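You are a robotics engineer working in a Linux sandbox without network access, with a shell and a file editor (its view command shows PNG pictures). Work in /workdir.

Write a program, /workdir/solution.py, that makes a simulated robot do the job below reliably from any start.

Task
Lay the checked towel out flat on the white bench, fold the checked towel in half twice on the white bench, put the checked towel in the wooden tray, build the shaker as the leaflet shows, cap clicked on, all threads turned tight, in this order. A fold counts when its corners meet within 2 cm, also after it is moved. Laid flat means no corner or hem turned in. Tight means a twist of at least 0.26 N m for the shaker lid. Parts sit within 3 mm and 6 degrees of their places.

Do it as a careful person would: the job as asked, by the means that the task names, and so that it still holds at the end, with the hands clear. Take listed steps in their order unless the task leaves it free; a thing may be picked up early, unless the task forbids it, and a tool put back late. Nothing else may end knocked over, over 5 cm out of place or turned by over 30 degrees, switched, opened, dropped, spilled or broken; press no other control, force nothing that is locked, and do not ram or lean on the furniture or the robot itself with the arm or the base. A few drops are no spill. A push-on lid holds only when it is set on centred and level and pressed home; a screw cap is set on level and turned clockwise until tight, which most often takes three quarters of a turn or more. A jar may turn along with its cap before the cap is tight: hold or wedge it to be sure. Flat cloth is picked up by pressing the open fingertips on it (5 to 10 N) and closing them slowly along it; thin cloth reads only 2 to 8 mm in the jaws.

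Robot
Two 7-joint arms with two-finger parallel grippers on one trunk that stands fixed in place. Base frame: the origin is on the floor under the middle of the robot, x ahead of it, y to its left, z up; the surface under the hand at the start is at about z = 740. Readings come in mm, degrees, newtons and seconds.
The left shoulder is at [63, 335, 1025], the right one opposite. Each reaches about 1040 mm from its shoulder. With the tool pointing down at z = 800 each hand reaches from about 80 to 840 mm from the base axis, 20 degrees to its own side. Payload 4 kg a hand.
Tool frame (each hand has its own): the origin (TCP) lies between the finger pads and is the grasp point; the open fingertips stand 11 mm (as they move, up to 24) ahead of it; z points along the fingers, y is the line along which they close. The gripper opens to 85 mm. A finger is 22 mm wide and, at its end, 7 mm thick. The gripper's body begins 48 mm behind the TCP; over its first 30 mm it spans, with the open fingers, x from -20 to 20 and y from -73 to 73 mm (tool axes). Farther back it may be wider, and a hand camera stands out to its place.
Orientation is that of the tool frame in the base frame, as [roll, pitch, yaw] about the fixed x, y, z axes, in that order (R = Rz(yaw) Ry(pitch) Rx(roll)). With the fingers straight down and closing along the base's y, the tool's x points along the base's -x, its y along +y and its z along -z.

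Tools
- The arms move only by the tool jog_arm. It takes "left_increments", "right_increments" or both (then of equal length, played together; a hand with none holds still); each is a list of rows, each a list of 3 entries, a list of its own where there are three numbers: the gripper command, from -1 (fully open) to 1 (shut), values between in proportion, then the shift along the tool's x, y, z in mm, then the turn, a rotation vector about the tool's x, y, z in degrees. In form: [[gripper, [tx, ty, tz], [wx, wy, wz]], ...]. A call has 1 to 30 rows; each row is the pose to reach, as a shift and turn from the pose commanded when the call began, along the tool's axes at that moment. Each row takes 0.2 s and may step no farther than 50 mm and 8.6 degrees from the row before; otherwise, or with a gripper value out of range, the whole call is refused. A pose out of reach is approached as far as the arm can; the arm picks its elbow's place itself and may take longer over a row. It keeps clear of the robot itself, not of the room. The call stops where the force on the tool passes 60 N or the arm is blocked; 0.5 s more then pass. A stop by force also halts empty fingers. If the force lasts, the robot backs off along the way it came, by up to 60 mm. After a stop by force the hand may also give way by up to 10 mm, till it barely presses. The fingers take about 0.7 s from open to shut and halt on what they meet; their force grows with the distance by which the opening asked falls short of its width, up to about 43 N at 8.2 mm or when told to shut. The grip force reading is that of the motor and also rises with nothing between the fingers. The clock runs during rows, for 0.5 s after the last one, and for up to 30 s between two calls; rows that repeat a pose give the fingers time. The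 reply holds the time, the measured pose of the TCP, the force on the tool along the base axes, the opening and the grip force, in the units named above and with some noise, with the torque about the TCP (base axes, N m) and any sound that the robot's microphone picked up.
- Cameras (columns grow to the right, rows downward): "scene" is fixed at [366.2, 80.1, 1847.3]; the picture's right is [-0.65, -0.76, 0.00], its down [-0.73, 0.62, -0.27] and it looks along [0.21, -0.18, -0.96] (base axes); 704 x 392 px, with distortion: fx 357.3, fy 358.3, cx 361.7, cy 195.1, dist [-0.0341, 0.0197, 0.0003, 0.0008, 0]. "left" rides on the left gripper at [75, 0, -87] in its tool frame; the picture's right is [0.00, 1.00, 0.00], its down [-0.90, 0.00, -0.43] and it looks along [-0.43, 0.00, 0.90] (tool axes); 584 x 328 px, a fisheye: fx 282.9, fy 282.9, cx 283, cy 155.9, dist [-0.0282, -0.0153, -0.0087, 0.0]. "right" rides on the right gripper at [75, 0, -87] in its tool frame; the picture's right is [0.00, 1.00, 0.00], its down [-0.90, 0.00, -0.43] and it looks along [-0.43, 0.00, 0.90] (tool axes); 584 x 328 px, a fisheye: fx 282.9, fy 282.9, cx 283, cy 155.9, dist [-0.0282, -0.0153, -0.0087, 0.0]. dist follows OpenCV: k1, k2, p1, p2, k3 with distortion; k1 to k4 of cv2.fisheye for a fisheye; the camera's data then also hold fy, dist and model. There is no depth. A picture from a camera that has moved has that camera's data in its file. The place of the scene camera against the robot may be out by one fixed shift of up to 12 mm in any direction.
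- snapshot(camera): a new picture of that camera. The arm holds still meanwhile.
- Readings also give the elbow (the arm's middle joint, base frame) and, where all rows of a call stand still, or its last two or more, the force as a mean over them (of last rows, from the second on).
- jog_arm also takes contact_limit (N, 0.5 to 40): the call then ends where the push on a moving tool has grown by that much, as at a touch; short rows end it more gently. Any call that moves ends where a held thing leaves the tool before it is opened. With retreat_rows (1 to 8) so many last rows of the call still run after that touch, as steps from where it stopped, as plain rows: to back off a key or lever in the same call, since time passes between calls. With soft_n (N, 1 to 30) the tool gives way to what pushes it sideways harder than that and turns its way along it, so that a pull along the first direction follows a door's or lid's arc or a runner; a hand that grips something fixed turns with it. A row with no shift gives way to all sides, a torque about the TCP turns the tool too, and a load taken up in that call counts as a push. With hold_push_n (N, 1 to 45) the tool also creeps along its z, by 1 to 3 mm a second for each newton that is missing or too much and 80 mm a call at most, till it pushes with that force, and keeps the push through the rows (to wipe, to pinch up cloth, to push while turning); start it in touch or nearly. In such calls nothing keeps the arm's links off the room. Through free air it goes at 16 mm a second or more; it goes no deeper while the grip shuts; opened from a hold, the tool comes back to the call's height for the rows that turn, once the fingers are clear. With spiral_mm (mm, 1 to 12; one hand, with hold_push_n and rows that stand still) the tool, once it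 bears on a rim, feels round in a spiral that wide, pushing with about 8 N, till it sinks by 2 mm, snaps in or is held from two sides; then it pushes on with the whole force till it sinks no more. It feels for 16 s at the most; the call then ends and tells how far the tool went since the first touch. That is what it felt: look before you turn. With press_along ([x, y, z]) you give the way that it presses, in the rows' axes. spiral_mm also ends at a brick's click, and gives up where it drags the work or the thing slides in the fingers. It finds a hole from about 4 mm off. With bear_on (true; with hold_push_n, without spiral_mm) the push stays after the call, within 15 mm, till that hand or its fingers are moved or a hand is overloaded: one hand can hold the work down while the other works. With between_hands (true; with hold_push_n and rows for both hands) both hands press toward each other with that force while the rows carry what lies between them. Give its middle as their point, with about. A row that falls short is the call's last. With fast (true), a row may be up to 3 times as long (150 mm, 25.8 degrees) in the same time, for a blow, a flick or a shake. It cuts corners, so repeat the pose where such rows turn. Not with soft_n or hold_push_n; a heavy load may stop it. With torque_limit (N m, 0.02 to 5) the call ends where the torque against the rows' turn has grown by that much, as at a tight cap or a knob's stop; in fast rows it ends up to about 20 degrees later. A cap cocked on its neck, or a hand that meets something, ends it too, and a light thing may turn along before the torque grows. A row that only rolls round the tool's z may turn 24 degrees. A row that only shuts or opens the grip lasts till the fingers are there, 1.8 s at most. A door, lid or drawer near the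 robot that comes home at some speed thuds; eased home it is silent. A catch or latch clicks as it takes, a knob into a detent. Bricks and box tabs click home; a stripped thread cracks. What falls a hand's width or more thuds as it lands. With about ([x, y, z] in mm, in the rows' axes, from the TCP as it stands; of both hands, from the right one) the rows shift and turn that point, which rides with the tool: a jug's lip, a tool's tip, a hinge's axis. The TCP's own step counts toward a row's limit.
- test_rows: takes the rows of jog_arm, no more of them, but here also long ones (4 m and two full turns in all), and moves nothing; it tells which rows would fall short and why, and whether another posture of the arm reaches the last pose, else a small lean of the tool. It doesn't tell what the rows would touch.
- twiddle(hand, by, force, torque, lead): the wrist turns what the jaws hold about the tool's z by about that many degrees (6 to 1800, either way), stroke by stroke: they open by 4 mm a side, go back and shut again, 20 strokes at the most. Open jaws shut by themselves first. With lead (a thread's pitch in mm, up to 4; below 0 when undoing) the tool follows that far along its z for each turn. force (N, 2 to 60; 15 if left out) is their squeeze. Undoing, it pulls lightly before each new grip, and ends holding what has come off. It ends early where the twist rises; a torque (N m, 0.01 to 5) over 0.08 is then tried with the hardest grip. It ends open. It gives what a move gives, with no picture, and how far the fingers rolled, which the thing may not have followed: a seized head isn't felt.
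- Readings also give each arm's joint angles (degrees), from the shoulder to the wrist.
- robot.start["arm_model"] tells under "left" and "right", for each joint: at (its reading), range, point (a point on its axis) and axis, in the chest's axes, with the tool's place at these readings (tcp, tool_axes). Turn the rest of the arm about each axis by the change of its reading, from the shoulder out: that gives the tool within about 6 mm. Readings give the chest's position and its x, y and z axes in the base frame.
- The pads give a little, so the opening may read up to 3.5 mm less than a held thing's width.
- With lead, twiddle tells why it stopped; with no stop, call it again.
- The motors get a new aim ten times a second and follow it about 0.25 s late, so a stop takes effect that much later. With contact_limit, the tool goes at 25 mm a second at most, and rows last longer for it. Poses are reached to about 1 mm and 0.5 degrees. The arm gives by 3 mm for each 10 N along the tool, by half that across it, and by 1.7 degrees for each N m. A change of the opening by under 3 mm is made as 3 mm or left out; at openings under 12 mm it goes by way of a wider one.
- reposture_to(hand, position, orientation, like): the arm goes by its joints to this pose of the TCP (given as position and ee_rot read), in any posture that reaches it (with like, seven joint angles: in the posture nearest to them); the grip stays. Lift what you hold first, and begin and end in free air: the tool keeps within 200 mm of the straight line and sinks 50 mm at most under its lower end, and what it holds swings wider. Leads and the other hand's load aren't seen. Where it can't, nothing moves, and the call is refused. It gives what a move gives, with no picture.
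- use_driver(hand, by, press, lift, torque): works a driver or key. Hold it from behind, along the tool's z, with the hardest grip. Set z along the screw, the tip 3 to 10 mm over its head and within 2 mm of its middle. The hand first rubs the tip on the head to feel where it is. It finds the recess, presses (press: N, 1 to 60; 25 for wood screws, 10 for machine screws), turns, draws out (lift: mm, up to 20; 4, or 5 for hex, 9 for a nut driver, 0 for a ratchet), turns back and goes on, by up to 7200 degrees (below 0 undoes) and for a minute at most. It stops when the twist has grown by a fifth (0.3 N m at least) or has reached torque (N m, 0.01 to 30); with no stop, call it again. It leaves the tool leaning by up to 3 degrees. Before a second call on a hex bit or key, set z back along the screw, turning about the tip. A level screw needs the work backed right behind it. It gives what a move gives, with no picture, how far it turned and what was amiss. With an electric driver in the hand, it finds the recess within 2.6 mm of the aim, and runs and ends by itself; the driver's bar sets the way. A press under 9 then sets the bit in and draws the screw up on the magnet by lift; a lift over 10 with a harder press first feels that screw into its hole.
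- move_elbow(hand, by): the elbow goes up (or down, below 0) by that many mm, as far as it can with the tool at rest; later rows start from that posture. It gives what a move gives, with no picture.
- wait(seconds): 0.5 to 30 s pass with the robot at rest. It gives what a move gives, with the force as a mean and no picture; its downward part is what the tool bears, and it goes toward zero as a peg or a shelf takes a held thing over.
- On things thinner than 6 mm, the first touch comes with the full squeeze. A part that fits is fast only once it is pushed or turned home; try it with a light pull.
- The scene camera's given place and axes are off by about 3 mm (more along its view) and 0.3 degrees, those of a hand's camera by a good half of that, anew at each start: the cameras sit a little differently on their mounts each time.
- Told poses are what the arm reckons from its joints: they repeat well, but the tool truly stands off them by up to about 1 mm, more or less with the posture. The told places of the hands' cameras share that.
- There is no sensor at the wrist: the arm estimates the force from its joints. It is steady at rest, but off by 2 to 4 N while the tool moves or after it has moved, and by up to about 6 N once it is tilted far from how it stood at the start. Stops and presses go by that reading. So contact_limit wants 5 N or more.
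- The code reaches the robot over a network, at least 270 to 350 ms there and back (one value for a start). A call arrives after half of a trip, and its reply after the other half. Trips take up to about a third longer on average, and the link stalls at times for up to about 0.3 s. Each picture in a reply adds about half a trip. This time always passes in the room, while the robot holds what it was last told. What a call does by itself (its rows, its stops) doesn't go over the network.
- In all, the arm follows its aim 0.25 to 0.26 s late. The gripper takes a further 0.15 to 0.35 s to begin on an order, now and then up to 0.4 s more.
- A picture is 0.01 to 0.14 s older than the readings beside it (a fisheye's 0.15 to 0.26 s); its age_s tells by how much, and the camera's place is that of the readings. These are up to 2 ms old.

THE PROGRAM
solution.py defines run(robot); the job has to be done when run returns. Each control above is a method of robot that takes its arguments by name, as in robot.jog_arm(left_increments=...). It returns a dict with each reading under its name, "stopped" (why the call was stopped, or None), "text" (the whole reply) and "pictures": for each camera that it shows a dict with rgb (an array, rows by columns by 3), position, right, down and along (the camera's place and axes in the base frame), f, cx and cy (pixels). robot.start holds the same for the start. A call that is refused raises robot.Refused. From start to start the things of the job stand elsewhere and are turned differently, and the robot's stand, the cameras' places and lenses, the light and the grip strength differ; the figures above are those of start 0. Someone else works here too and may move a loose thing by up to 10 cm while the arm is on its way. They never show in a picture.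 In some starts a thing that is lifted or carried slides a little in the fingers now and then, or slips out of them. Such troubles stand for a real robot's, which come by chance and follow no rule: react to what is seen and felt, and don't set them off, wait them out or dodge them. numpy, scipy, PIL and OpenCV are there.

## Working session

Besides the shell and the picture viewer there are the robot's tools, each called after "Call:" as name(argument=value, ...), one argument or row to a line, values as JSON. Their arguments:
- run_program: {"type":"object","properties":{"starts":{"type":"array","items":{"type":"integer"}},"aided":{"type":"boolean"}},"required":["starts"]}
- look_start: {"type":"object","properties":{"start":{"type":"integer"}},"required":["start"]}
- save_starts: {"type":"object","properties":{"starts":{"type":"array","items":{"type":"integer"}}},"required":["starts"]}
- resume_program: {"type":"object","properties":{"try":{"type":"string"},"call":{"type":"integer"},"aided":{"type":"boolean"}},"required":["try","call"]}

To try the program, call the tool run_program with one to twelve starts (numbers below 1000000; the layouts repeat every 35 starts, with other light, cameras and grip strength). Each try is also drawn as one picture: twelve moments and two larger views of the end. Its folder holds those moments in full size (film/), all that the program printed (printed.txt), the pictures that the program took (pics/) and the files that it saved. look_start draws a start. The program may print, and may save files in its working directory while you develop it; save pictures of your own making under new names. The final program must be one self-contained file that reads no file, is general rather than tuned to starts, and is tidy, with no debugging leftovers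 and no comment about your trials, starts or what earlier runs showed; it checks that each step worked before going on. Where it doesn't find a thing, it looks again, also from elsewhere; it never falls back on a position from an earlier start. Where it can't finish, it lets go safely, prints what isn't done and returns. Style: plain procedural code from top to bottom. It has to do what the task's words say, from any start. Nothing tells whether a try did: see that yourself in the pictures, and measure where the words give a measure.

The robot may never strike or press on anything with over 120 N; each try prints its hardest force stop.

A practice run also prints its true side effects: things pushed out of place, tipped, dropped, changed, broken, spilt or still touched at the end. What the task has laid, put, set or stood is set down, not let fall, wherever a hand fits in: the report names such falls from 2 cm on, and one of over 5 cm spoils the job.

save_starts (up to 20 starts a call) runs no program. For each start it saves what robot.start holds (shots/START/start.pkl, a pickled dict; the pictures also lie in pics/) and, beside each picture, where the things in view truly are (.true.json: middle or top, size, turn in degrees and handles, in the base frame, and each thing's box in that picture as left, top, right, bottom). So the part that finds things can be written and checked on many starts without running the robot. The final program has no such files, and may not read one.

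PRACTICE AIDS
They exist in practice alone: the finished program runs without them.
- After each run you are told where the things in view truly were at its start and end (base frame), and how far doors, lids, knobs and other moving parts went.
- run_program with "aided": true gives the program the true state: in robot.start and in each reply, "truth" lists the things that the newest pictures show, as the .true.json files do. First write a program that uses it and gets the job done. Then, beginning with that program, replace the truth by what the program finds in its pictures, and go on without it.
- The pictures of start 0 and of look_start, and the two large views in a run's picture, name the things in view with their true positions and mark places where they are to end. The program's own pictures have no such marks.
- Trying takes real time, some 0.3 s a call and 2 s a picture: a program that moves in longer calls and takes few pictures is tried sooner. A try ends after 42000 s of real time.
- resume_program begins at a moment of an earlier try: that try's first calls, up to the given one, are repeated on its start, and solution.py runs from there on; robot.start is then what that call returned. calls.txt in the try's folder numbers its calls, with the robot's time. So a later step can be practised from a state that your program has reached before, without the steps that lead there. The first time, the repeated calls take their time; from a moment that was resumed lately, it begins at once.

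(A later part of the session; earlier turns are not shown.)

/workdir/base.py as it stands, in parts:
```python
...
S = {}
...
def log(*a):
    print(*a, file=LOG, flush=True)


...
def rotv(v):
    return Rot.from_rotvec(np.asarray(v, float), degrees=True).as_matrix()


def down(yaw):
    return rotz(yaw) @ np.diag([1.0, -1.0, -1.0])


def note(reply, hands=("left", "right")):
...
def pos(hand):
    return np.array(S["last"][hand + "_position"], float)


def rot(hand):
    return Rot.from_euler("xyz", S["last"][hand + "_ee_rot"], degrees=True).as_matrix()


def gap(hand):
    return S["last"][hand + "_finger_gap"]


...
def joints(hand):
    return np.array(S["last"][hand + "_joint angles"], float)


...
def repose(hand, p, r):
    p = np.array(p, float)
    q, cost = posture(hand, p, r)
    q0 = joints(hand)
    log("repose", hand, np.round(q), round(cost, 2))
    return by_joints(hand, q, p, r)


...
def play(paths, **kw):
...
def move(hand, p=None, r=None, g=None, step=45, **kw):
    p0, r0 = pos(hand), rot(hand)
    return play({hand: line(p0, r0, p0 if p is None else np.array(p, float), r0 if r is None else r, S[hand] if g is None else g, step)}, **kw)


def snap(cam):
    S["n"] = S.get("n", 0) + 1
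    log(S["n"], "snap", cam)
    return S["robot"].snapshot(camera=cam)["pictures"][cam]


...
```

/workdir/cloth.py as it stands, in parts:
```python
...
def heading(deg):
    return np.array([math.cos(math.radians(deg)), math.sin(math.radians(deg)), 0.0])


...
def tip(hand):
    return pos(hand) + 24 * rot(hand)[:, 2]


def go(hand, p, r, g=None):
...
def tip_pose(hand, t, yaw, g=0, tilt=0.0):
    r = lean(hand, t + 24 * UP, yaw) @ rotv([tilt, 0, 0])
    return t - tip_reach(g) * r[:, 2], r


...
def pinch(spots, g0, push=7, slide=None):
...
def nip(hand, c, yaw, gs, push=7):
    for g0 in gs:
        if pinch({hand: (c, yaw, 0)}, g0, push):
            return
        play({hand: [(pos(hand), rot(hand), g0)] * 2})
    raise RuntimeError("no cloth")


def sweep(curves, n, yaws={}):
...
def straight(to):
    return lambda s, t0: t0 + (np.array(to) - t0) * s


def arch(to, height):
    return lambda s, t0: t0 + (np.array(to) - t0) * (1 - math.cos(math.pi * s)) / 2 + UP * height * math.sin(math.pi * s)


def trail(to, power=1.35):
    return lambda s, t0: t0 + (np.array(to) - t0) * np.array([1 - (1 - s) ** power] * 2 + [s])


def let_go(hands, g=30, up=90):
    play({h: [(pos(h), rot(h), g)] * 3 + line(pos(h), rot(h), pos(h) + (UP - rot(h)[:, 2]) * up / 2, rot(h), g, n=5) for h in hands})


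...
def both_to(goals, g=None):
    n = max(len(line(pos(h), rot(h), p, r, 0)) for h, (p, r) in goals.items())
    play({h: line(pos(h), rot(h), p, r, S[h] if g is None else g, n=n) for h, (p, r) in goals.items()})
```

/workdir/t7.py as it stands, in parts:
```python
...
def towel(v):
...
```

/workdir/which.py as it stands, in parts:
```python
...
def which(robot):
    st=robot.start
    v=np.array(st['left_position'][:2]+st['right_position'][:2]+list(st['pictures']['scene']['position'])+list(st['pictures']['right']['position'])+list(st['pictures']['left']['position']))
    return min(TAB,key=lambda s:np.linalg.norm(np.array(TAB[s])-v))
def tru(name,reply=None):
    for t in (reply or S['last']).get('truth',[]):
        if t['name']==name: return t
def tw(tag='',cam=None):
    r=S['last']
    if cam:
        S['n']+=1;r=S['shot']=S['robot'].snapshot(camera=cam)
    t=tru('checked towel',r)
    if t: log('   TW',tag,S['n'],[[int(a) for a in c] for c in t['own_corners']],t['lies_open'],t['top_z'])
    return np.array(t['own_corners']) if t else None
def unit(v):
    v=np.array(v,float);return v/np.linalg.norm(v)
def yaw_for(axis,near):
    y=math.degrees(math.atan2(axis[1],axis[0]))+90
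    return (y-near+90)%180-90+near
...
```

View /tmp/m.png

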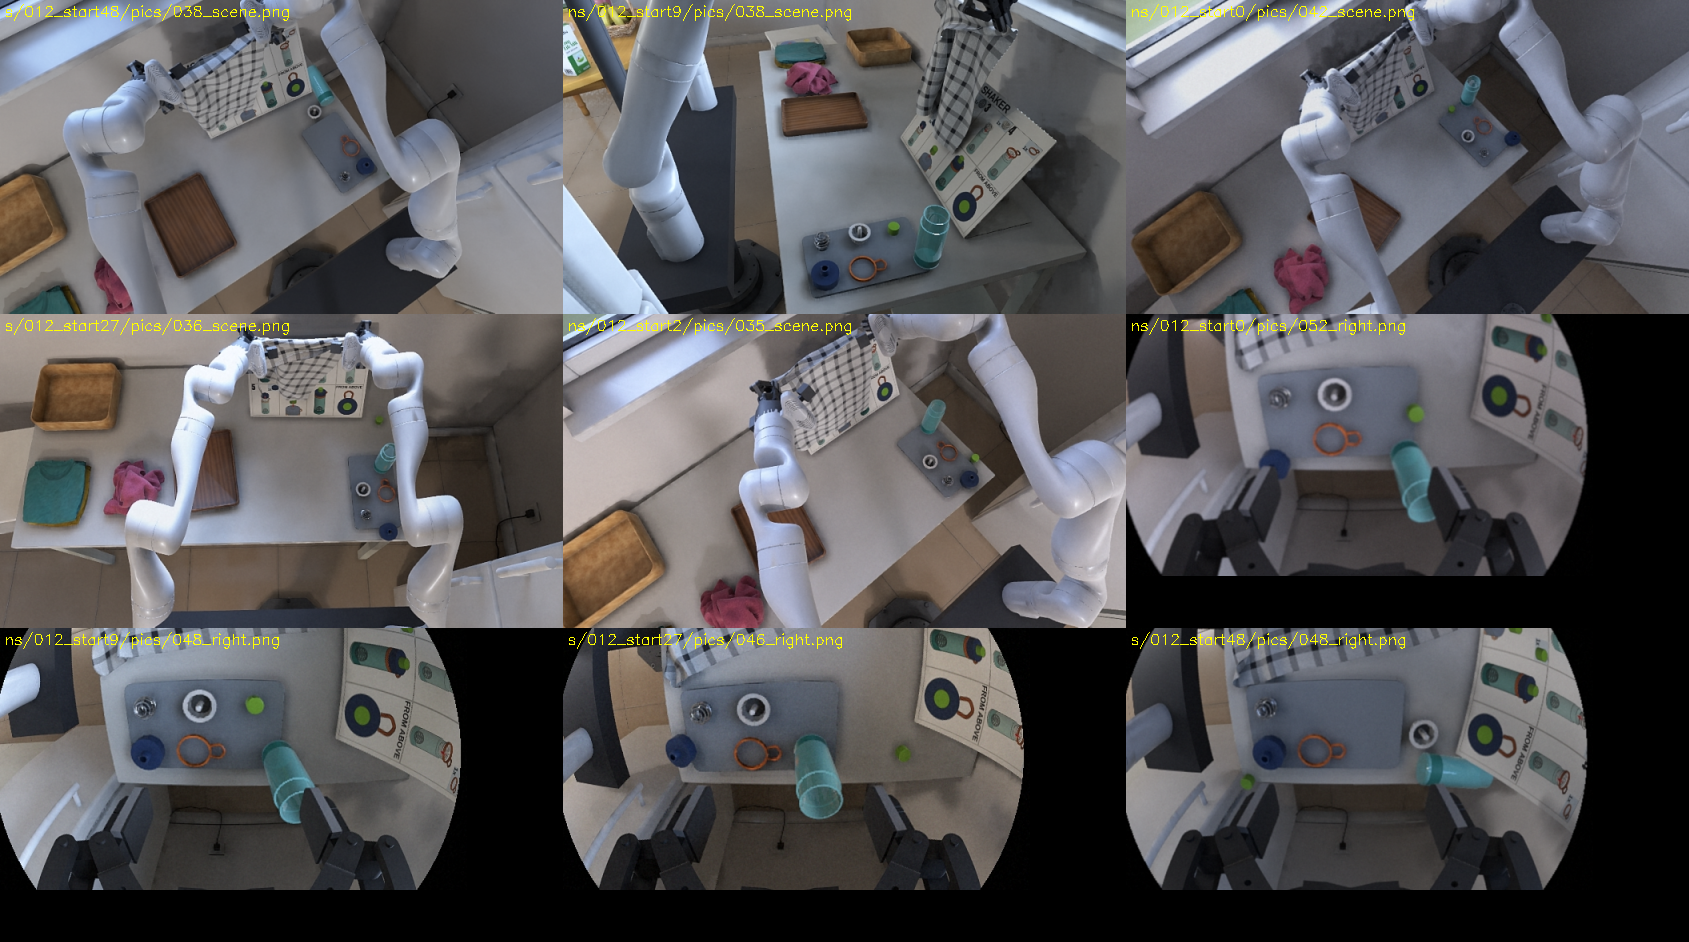

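```bash
cd /workdir
cat > t9.py <<'E'
H=('left','right')
def look(c,tag,z=1000):
    g={h:(np.r_[c+[0,s*125],z],rotv([-25*s,0,0])@down(-90*s)) for h,s in zip(H,(1,-1))}
    if any(Rot.from_matrix(g[h][1]@rot(h).T).magnitude()>0.7 for h in H):
        for h in H[::-1]: repose(h,*g[h])
    both_to(g,85)
    snap('left')
    return tw(tag,'right')[:,:2]


def pair(spots,gs):
    both_to({h:tip_pose(h,np.r_[c,800],yaw) for h,(c,yaw) in spots.items()},gs[0])
    todo={h:(c,yaw,0) for h,(c,yaw) in spots.items()}
    for g in gs:
        if pinch(todo,g): return
        todo={h:s for h,s in todo.items() if gap(h)<=0.5}
        play({h:[(pos(h),rot(h),g)]*2 for h in todo})
    raise RuntimeError('no cloth')


def unfold(o,v):
    if joints("right")[1] < 0 or S["last"]["right_elbow"][1] < -450:
        note(S["robot"].move_elbow(hand="right", by=120), ["right"])
    repose('left',[430,200,1080],down(-120))
    A,B,C,D=look(o+[-130,-325],'start')
    o=A+[333,167]
    pair({'left':(o+[-97,-186],-90),'right':(o+[-60,-466],90)},(50,58,66))
    tw('l1 pinched','right')
    yl=o[1]-186;yr=o[1]-462
    sweep({'left':straight([o[0]-150,yl,1015]),'right':straight([o[0]-150,yr,1050])},12)
    sweep({'left':straight([o[0]-305,yl,985]),'right':straight([o[0]-305,yr,1020])},7)
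    tw('l1 hang','scene')
    sweep({'left':trail([o[0]-80,yl,765]),'right':trail([o[0]-45,yr,790])},14)
    let_go(H,45,80)
    A,B,C,D=look(o+[-200,-325],'l1')
    w=unit(A-B);u=np.array([w[1],-w[0]])
    pair({'left':(A+u*32-w*17,yaw_for(u,-90)),'right':(B+u*32+w*17,yaw_for(u,90))},(46,52,58))
    tw('l2 pinched','right')
    d=min(278,np.linalg.norm(tip('left')-tip('right'))+v.get('stretch',0))
    yl=o[1]-325+d/2;yr=yl-d
    sweep({'left':trail([o[0]+125,yl,1170],0.8),'right':trail([o[0]+125,yr,1170],0.8)},22,{'left':-90,'right':90})
    tw('l2 hang','scene')
    sweep({'left':trail([o[0]-305,yl,748]),'right':trail([o[0]-305,yr,748])},26)
    tw('laid','scene')
    let_go(H,45,80)
    T=look(o+[-130,-325],'flat')
    if tru('checked towel',S['shot'])['lies_open']<0.93: raise RuntimeError('not flat')
    return T


def fold1(o,v,T):
    A,B,C,D=T
    u=unit(D+C-A-B);w=unit(D+A-B-C)
    e=v['inset']
    pair({'left':((A+D)/2-w*e,yaw_for(u,-90)),'right':((B+C)/2+w*e,yaw_for(u,90))},(46,52,58))
    tw('f1 pinched','right')
    d=np.linalg.norm(tip('left')-tip('right'));yl=o[1]-325+d/2;yr=yl-d
    s=v['dir']
    x=o[0]-175
    sweep({h:straight([tip(h)[0],y,975]) for h,y in zip(H,(yl,yr))},10,{'left':-90,'right':90})
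    sweep({h:straight([x-s*125,y,962]) for h,y in zip(H,(yl,yr))},6)
    tw('f1 hang','scene')
    sweep({h:trail([x+s*105,y,750]) for h,y in zip(H,(yl,yr))},16)
    tw('f1 down','scene')
    let_go(H,30,80)
    return look(o+[-175,-325],'f1')


def fold2(o,v,T):
    A,B,C,D=T
    w=unit(A+D-B-C);u=np.array([w[1],-w[0]])*v['dir'];m=T.mean(0)
    yaw=yaw_for(w,0)
    if v['f2']!='mid2': move('right',np.r_[o+[-175,-560],1020])
    if v['f2']=='mid1':
        c=m+u*90
        nip('left',c,yaw,(70,80),9)
        tw('f2 pinched','left')
        sweep({'left':straight(np.r_[c,905])},8)
        sweep({'left':straight(np.r_[c-w*70,895])},4)
        tw('f2 hang','right')
        sweep({'left':trail(np.r_[c+w*80,752])},12)
        let_go(['left'],35,150)
    if v['f2']=='edge1':
        c=m+u*90+w*(156-16)
        nip('left',c,yaw,(56,66),9)
        tw('f2 pinched','left')
        sweep({'left':arch(np.r_[m+u*90-w*(156-18),756],115)},20)
        tw('f2 down','left')
        let_go(['left'],35,150)
    if v['f2']=='mid2':
        a,b=sorted([m+u*22,m+u*195],key=lambda p:-p[0])
        go('left',np.r_[a+[0,60],900],down(yaw),66);move('left',np.r_[a,830])
        go('right',np.r_[b+[0,-150],900],down(yaw),66)
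        pair({'left':(a,yaw),'right':(b,yaw)},(66,76))
        tw('f2 pinched','left')
        sweep({'left':straight(np.r_[a,905]),'right':straight(np.r_[b,905])},8)
        sweep({'left':straight(np.r_[a-w*70,895]),'right':straight(np.r_[b-w*70,895])},4)
        tw('f2 hang','scene')
        sweep({'left':trail(np.r_[a+w*80,752]),'right':trail(np.r_[b+w*80,752])},12)
        let_go(H,35,150)
        move('right',np.r_[o+[-260,-560],1000])
    snap('right')
    return tw('f2','left')[:,:2],u,w


def stow(o,v,T,u,w):
    t=tru('linen tray',S['robot'].snapshot(camera='scene')) or tru('linen tray',S['robot'].start);S['n']+=1
    m=T.mean(0)
    c=m+u*95+w*132
    nip('left',c,yaw_for(w,0),(64,74),9)
    tw('t pinched','left')
    sweep({'left':straight(np.r_[c+w*20,945])},10)
    snap('right')
    d=heading(t['yaw']+180)[:2];e=np.array([d[1],-d[0]]);tc=np.array(t['top'][:2])-e*12*v['dir']
    sweep({'left':straight(np.r_[tc-d*85,940])},12,{'left':yaw_for(d,0)})
    sweep({'left':straight(np.r_[tc-d*80,895])},4)
    tw('t hang','scene')
    sweep({'left':trail(np.r_[tc+d*62,760])},14)
    let_go(['left'],30,200)
    log('   tray',t['top'],t['yaw'])
    tw('stowed','left')


def main(robot):
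    v={48:dict(inset=18,dir=1,f2='mid1'),
       1:dict(inset=18,dir=-1,f2='edge1'),
       2:dict(inset=18,dir=1,f2='mid2',stretch=8),
       9:dict(inset=30,dir=1,f2='edge1'),
       0:dict(inset=30,dir=-1,f2='mid1',stretch=8),
       27:dict(inset=18,dir=-1,f2='mid2')}[which(robot)]
    o=np.array(tru('white bench')['top'][:2])
    T=unfold(o,v)
    T=fold1(o,v,T)
    stow(o,v,*fold2(o,v,T))
E
cat base.py which.py cloth.py t9.py > solution.py; python3 - <<'E'
import sys,os;os.chdir('/tmp');sys.path.insert(0,'/workdir')
import solution as s,numpy as np
for k in(1,-1):
    r=s.rotv([-25*k,0,0])@s.down(-90*k);print((r@[-.43,0,.9]).round(2),(r@[75,0,-87]).round())
E
```

```text
[-0.    0.01 -1.  ] [  0. -31. 111.]
[-0.   -0.01 -1.  ] [  0.  31. 111.]
```

Call:
run_program(
  starts=[48,1,2,9,0,27],
  aided=true,
)

```text
start 48: the program ran to its end; ended at 174 s after 73 calls; force stops 0; side effects: none; picture: runs/013_start48/film.png
truly, at the start (base frame, mm): checked towel middle [504.0, -120.0, 743.0], its own corners [[297.0, 43.0, 744.0], [536.0, -129.0, 743.0], [673.0, -298.0, 741.0], [438.0, -103.0, 742.0]], 57% lying open; white bench top [630.0, 210.0, 740.0], turned -90.0 degrees; linen tray top [523.0, 216.0, 746.0], turned -93.0 degrees; shaker bottle middle [707.0, -437.0, 769.0], turned 82.0 degrees; wire mixing ball middle [370.0, -318.0, 768.0], turned -90.0 degrees; strainer middle [631.0, -365.0, 759.0], turned 91.0 degrees; carry ring middle [458.0, -402.0, 752.0], turned -90.0 degrees; shaker lid middle [362.0, -402.0, 767.0], turned -90.0 degrees; spout cap middle [296.0, -473.0, 750.0], turned -153.0 degrees; wooden tray middle [523.0, 216.0, 752.0], turned -93.0 degrees; grey draining board middle [460.0, -360.0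, 746.0], turned -90.0 degrees
truly, at the end (base frame, mm): checked towel middle [508.0, 226.0, 757.0], its own corners [[414.0, 180.0, 747.0], [420.0, 155.0, 769.0], [416.0, 158.0, 768.0], [431.0, 123.0, 770.0]], 25% lying open; white bench top [630.0, 210.0, 740.0], turned -90.0 degrees; linen tray top [523.0, 216.0, 746.0], turned -93.0 degrees; shaker bottle middle [707.0, -437.0, 769.0], turned 82.0 degrees; wire mixing ball middle [370.0, -318.0, 768.0], turned -90.0 degrees; strainer middle [631.0, -365.0, 759.0], turned 91.0 degrees; carry ring middle [458.0, -402.0, 752.0], turned -90.0 degrees; shaker lid middle [362.0, -402.0, 767.0], turned -90.0 degrees; spout cap middle [296.0, -473.0, 750.0], turned -153.0 degrees; wooden tray middle [523.0, 216.0, 752.0], turned -93.0 degrees; grey draining board middle [460.0, -360.0, 746.0], turned -90.0 degrees; pink t-shirt middle [471.0, 483.0, 773.0], its own corners (two of the hem, then the upper outer ends) [[466.0, 485.0, 768.0], [470.0, 457.0, 741.0], [489.0, 532.0, 741.0], [515.0, 384.0, 741.0]], the middle of its top edge [543.0, 473.0, 742.0], 18% lying open; shaker leaflet middle [826.0, -210.0, 873.0], turned -96.0 degrees

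start 1: the program ran to its end; ended at 169 s after 71 calls; force stops 0; side effects: none; picture: runs/013_start1/film.png
truly, at the start (base frame, mm): checked towel middle [604.0, -120.0, 743.0], its own corners [[397.0, 43.0, 744.0], [636.0, -129.0, 743.0], [773.0, -298.0, 741.0], [538.0, -103.0, 742.0]], 57% lying open; white bench top [730.0, 210.0, 740.0], turned -90.0 degrees; linen tray top [607.0, 223.0, 746.0], turned -98.0 degrees; shaker bottle middle [650.0, -398.0, 823.0], turned -90.0 degrees; wire mixing ball middle [470.0, -318.0, 768.0], turned -90.0 degrees; strainer middle [560.0, -318.0, 767.0], turned -90.0 degrees; carry ring middle [558.0, -402.0, 752.0], turned -90.0 degrees; shaker lid middle [446.0, -442.0, 765.0], turned -126.0 degrees; spout cap middle [748.0, -433.0, 750.0], turned 161.0 degrees; grey draining board middle [560.0, -360.0, 746.0], turned -90.0 degrees
truly, at the end (base frame, mm): checked towel middle [616.0, 224.0, 759.0], its own corners [[669.0, 114.0, 747.0], [687.0, 215.0, 747.0], [667.0, 168.0, 747.0], [604.0, 121.0, 747.0]], 23% lying open; white bench top [730.0, 210.0, 740.0], turned -90.0 degrees; linen tray top [607.0, 223.0, 746.0], turned -98.0 degrees; shaker bottle middle [650.0, -398.0, 823.0], turned -90.0 degrees; wire mixing ball middle [470.0, -318.0, 768.0], turned -90.0 degrees; strainer middle [560.0, -318.0, 767.0], turned -90.0 degrees; carry ring middle [558.0, -402.0, 752.0], turned -90.0 degrees; shaker lid middle [446.0, -442.0, 765.0], turned -126.0 degrees; spout cap middle [748.0, -433.0, 750.0], turned 161.0 degrees; wooden tray middle [607.0, 223.0, 752.0], turned -98.0 degrees; grey draining board middle [560.0, -360.0, 746.0], turned -90.0 degrees; pink t-shirt middle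 [571.0, 483.0, 773.0], its own corners (two of the hem, then the upper outer ends) [[566.0, 485.0, 768.0], [570.0, 457.0, 741.0], [589.0, 532.0, 741.0], [615.0, 384.0, 741.0]], the middle of its top edge [643.0, 473.0, 742.0], 18% lying open; shaker leaflet middle [938.0, -220.0, 873.0], turned -84.0 degrees

start 2: the program ran to its end; ended at 119 s after 47 calls; force stops 0; side effects: none; picture: runs/013_start2/film.png
truly, at the start (base frame, mm): checked towel middle [604.0, -220.0, 743.0], its own corners [[397.0, -57.0, 744.0], [636.0, -229.0, 743.0], [773.0, -398.0, 741.0], [538.0, -203.0, 742.0]], 57% lying open; white bench top [730.0, 110.0, 740.0], turned -90.0 degrees; linen tray top [698.0, 138.0, 746.0], turned -99.0 degrees; shaker bottle middle [668.0, -516.0, 823.0], turned -124.0 degrees; wire mixing ball middle [470.0, -418.0, 768.0], turned -90.0 degrees; strainer middle [560.0, -418.0, 767.0], turned -90.0 degrees; carry ring middle [558.0, -502.0, 752.0], turned -90.0 degrees; shaker lid middle [427.0, -483.0, 767.0], turned -173.0 degrees; spout cap middle [472.0, -562.0, 750.0], turned -161.0 degrees; wooden tray middle [698.0, 138.0, 752.0], turned -99.0 degrees; grey draining board middle [560.0, -460.0, 746.0], turned -90.0 degrees
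truly, at the end (base frame, mm): checked towel middle [576.0, -212.0, 742.0], its own corners [[476.0, -46.0, 741.0], [460.0, -358.0, 741.0], [499.0, -365.0, 741.0], [511.0, -55.0, 741.0]], 49% lying open; white bench top [730.0, 110.0, 740.0], turned -90.0 degrees; linen tray top [698.0, 138.0, 746.0], turned -99.0 degrees; shaker bottle middle [668.0, -516.0, 823.0], turned -124.0 degrees; wire mixing ball middle [470.0, -418.0, 768.0], turned -90.0 degrees; strainer middle [560.0, -418.0, 767.0], turned -90.0 degrees; carry ring middle [558.0, -502.0, 752.0], turned -90.0 degrees; shaker lid middle [427.0, -483.0, 767.0], turned -173.0 degrees; spout cap middle [472.0, -562.0, 750.0], turned -161.0 degrees; grey draining board middle [560.0, -460.0, 746.0], turned -90.0 degrees; wooden tray middle [698.0, 138.0, 752.0], turned -99.0 degrees; shaker leaflet middle [943.0, -322.0, 873.0], turned -91.0 degrees
EXC Refused: it found no way there; nothing moved

start 9: the program ran to its end; ended at 81 s after 33 calls; force stops 0; side effects: none; picture: runs/013_start9/film.png
truly, at the start (base frame, mm): checked towel middle [504.0, -220.0, 743.0], its own corners [[297.0, -57.0, 744.0], [536.0, -229.0, 743.0], [673.0, -398.0, 741.0], [438.0, -203.0, 742.0]], 57% lying open; white bench top [630.0, 110.0, 740.0], turned -90.0 degrees; linen tray top [483.0, 143.0, 746.0], turned -94.0 degrees; shaker bottle middle [601.0, -507.0, 823.0], turned 33.0 degrees; wire mixing ball middle [379.0, -415.0, 768.0], turned -90.0 degrees; strainer middle [469.0, -415.0, 767.0], turned -90.0 degrees; carry ring middle [468.0, -499.0, 752.0], turned -90.0 degrees; shaker lid middle [371.0, -499.0, 767.0], turned -90.0 degrees; spout cap middle [554.0, -415.0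, 758.0], turned -90.0 degrees; wooden tray middle [483.0, 143.0, 752.0], turned -94.0 degrees; grey draining board middle [469.0, -457.0, 746.0], turned -90.0 degrees; shaker leaflet middle [805.0, -263.0, 873.0], turned -89.0 degrees
truly, at the end (base frame, mm): checked towel middle [502.0, -224.0, 743.0], its own corners [[302.0, -58.0, 741.0], [280.0, -365.0, 753.0], [690.0, -381.0, 741.0], [674.0, -86.0, 741.0]], 90% lying open; white bench top [630.0, 110.0, 740.0], turned -90.0 degrees; linen tray top [483.0, 143.0, 746.0], turned -94.0 degrees; shaker bottle middle [601.0, -507.0, 823.0], turned 33.0 degrees; wire mixing ball middle [379.0, -415.0, 768.0], turned -90.0 degrees; strainer middle [469.0, -415.0, 767.0], turned -90.0 degrees; carry ring middle [468.0, -499.0, 752.0], turned -90.0 degrees; shaker lid middle [371.0, -499.0, 767.0], turned -90.0 degrees; spout cap middle [554.0, -415.0, 758.0], turned -90.0 degrees; grey draining board middle [469.0, -457.0, 746.0], turned -90.0 degrees; wooden tray middle [483.0, 143.0, 752.0], turned -94.0 degrees; shaker leaflet middle [805.0, -263.0, 873.0], turned -89.0 degrees
EXC RuntimeError: not flat

start 0: the program ran to its end; ended at 169 s after 73 calls; force stops 0; side effects: none; picture: runs/013_start0/film.png
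truly, at the start (base frame, mm): checked towel middle [554.0, -120.0, 743.0], its own corners [[347.0, 43.0, 744.0], [586.0, -129.0, 743.0], [723.0, -298.0, 741.0], [488.0, -103.0, 742.0]], 57% lying open; white bench top [680.0, 210.0, 740.0], turned -90.0 degrees; linen tray top [576.0, 215.0, 746.0], turned -75.0 degrees; shaker bottle middle [656.0, -438.0, 823.0], turned -16.0 degrees; wire mixing ball middle [441.0, -326.0, 768.0], turned -88.0 degrees; strainer middle [531.0, -323.0, 767.0], turned -88.0 degrees; carry ring middle [533.0, -407.0, 752.0], turned -88.0 degrees; shaker lid middle [409.0, -460.0, 764.0], turned -154.0 degrees; spout cap middle [663.0, -356.0, 758.0], turned 114.0 degrees; grey draining board middle [533.0, -365.0, 746.0], turned -88.0 degrees; wooden tray middle [576.0, 215.0, 752.0], turned -75.0 degrees
truly, at the end (base frame, mm): checked towel middle [560.0, 105.0, 761.0], its own corners [[691.0, 243.0, 747.0], [590.0, -38.0, 741.0], [606.0, 64.0, 743.0], [621.0, 113.0, 770.0]], 36% lying open; white bench top [680.0, 210.0, 740.0], turned -90.0 degrees; linen tray top [576.0, 215.0, 746.0], turned -75.0 degrees; shaker bottle middle [656.0, -438.0, 823.0], turned -16.0 degrees; wire mixing ball middle [441.0, -326.0, 768.0], turned -88.0 degrees; strainer middle [531.0, -323.0, 767.0], turned -88.0 degrees; carry ring middle [533.0, -407.0, 752.0], turned -88.0 degrees; shaker lid middle [409.0, -460.0, 764.0], turned -154.0 degrees; spout cap middle [663.0, -356.0, 758.0], turned 114.0 degrees; wooden tray middle [576.0, 215.0, 752.0], turned -75.0 degrees; grey draining board middle [533.0, -365.0, 746.0], turned -88.0 degrees; pink t-shirt middle [521.0, 483.0, 773.0], its own corners (two of the hem, then the upper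 outer ends) [[516.0, 485.0, 768.0], [520.0, 457.0, 741.0], [539.0, 532.0, 741.0], [565.0, 384.0, 741.0]], the middle of its top edge [593.0, 473.0, 742.0], 18% lying open

start 27: the program ran to its end; ended at 183 s after 76 calls; force stops 0; side effects: none; picture: runs/013_start27/film.png
truly, at the start (base frame, mm): checked towel middle [604.0, -70.0, 743.0], its own corners [[397.0, 93.0, 744.0], [636.0, -79.0, 743.0], [773.0, -248.0, 741.0], [538.0, -53.0, 742.0]], 57% lying open; white bench top [730.0, 260.0, 740.0], turned -90.0 degrees; linen tray top [641.0, 288.0, 746.0], turned -82.0 degrees; shaker bottle middle [646.0, -349.0, 823.0], turned -88.0 degrees; wire mixing ball middle [464.0, -275.0, 768.0], turned -88.0 degrees; strainer middle [554.0, -272.0, 767.0], turned -88.0 degrees; carry ring middle [555.0, -356.0, 752.0], turned -88.0 degrees; shaker lid middle [404.0, -348.0, 764.0], turned 65.0 degrees; spout cap middle [828.0, -358.0, 750.0], turned -16.0 degrees; grey draining board middle [555.0, -314.0, 746.0], turned -88.0 degrees; wooden tray middle [641.0, 288.0, 752.0], turned -82.0 degrees
truly, at the end (base frame, mm): checked towel middle [640.0, 225.0, 765.0], its own corners [[536.0, 153.0, 741.0], [575.0, 86.0, 743.0], [706.0, 169.0, 753.0], [670.0, 202.0, 747.0]], 30% lying open; white bench top [730.0, 260.0, 740.0], turned -90.0 degrees; linen tray top [641.0, 288.0, 746.0], turned -82.0 degrees; shaker bottle middle [646.0, -349.0, 823.0], turned -88.0 degrees; wire mixing ball middle [464.0, -275.0, 768.0], turned -88.0 degrees; strainer middle [554.0, -272.0, 767.0], turned -88.0 degrees; carry ring middle [555.0, -356.0, 752.0], turned -88.0 degrees; shaker lid middle [404.0, -348.0, 764.0], turned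 65.0 degrees; spout cap middle [828.0, -358.0, 750.0], turned -16.0 degrees; wooden tray middle [641.0, 288.0, 752.0], turned -82.0 degrees; grey draining board middle [555.0, -314.0, 746.0], turned -88.0 degrees; pink t-shirt middle [571.0, 533.0, 773.0], its own corners (two of the hem, then the upper outer ends) [[566.0, 535.0, 768.0], [570.0, 507.0, 741.0], [589.0, 582.0, 741.0], [615.0, 434.0, 741.0]], the middle of its top edge [643.0, 523.0, 742.0], 18% lying open
```

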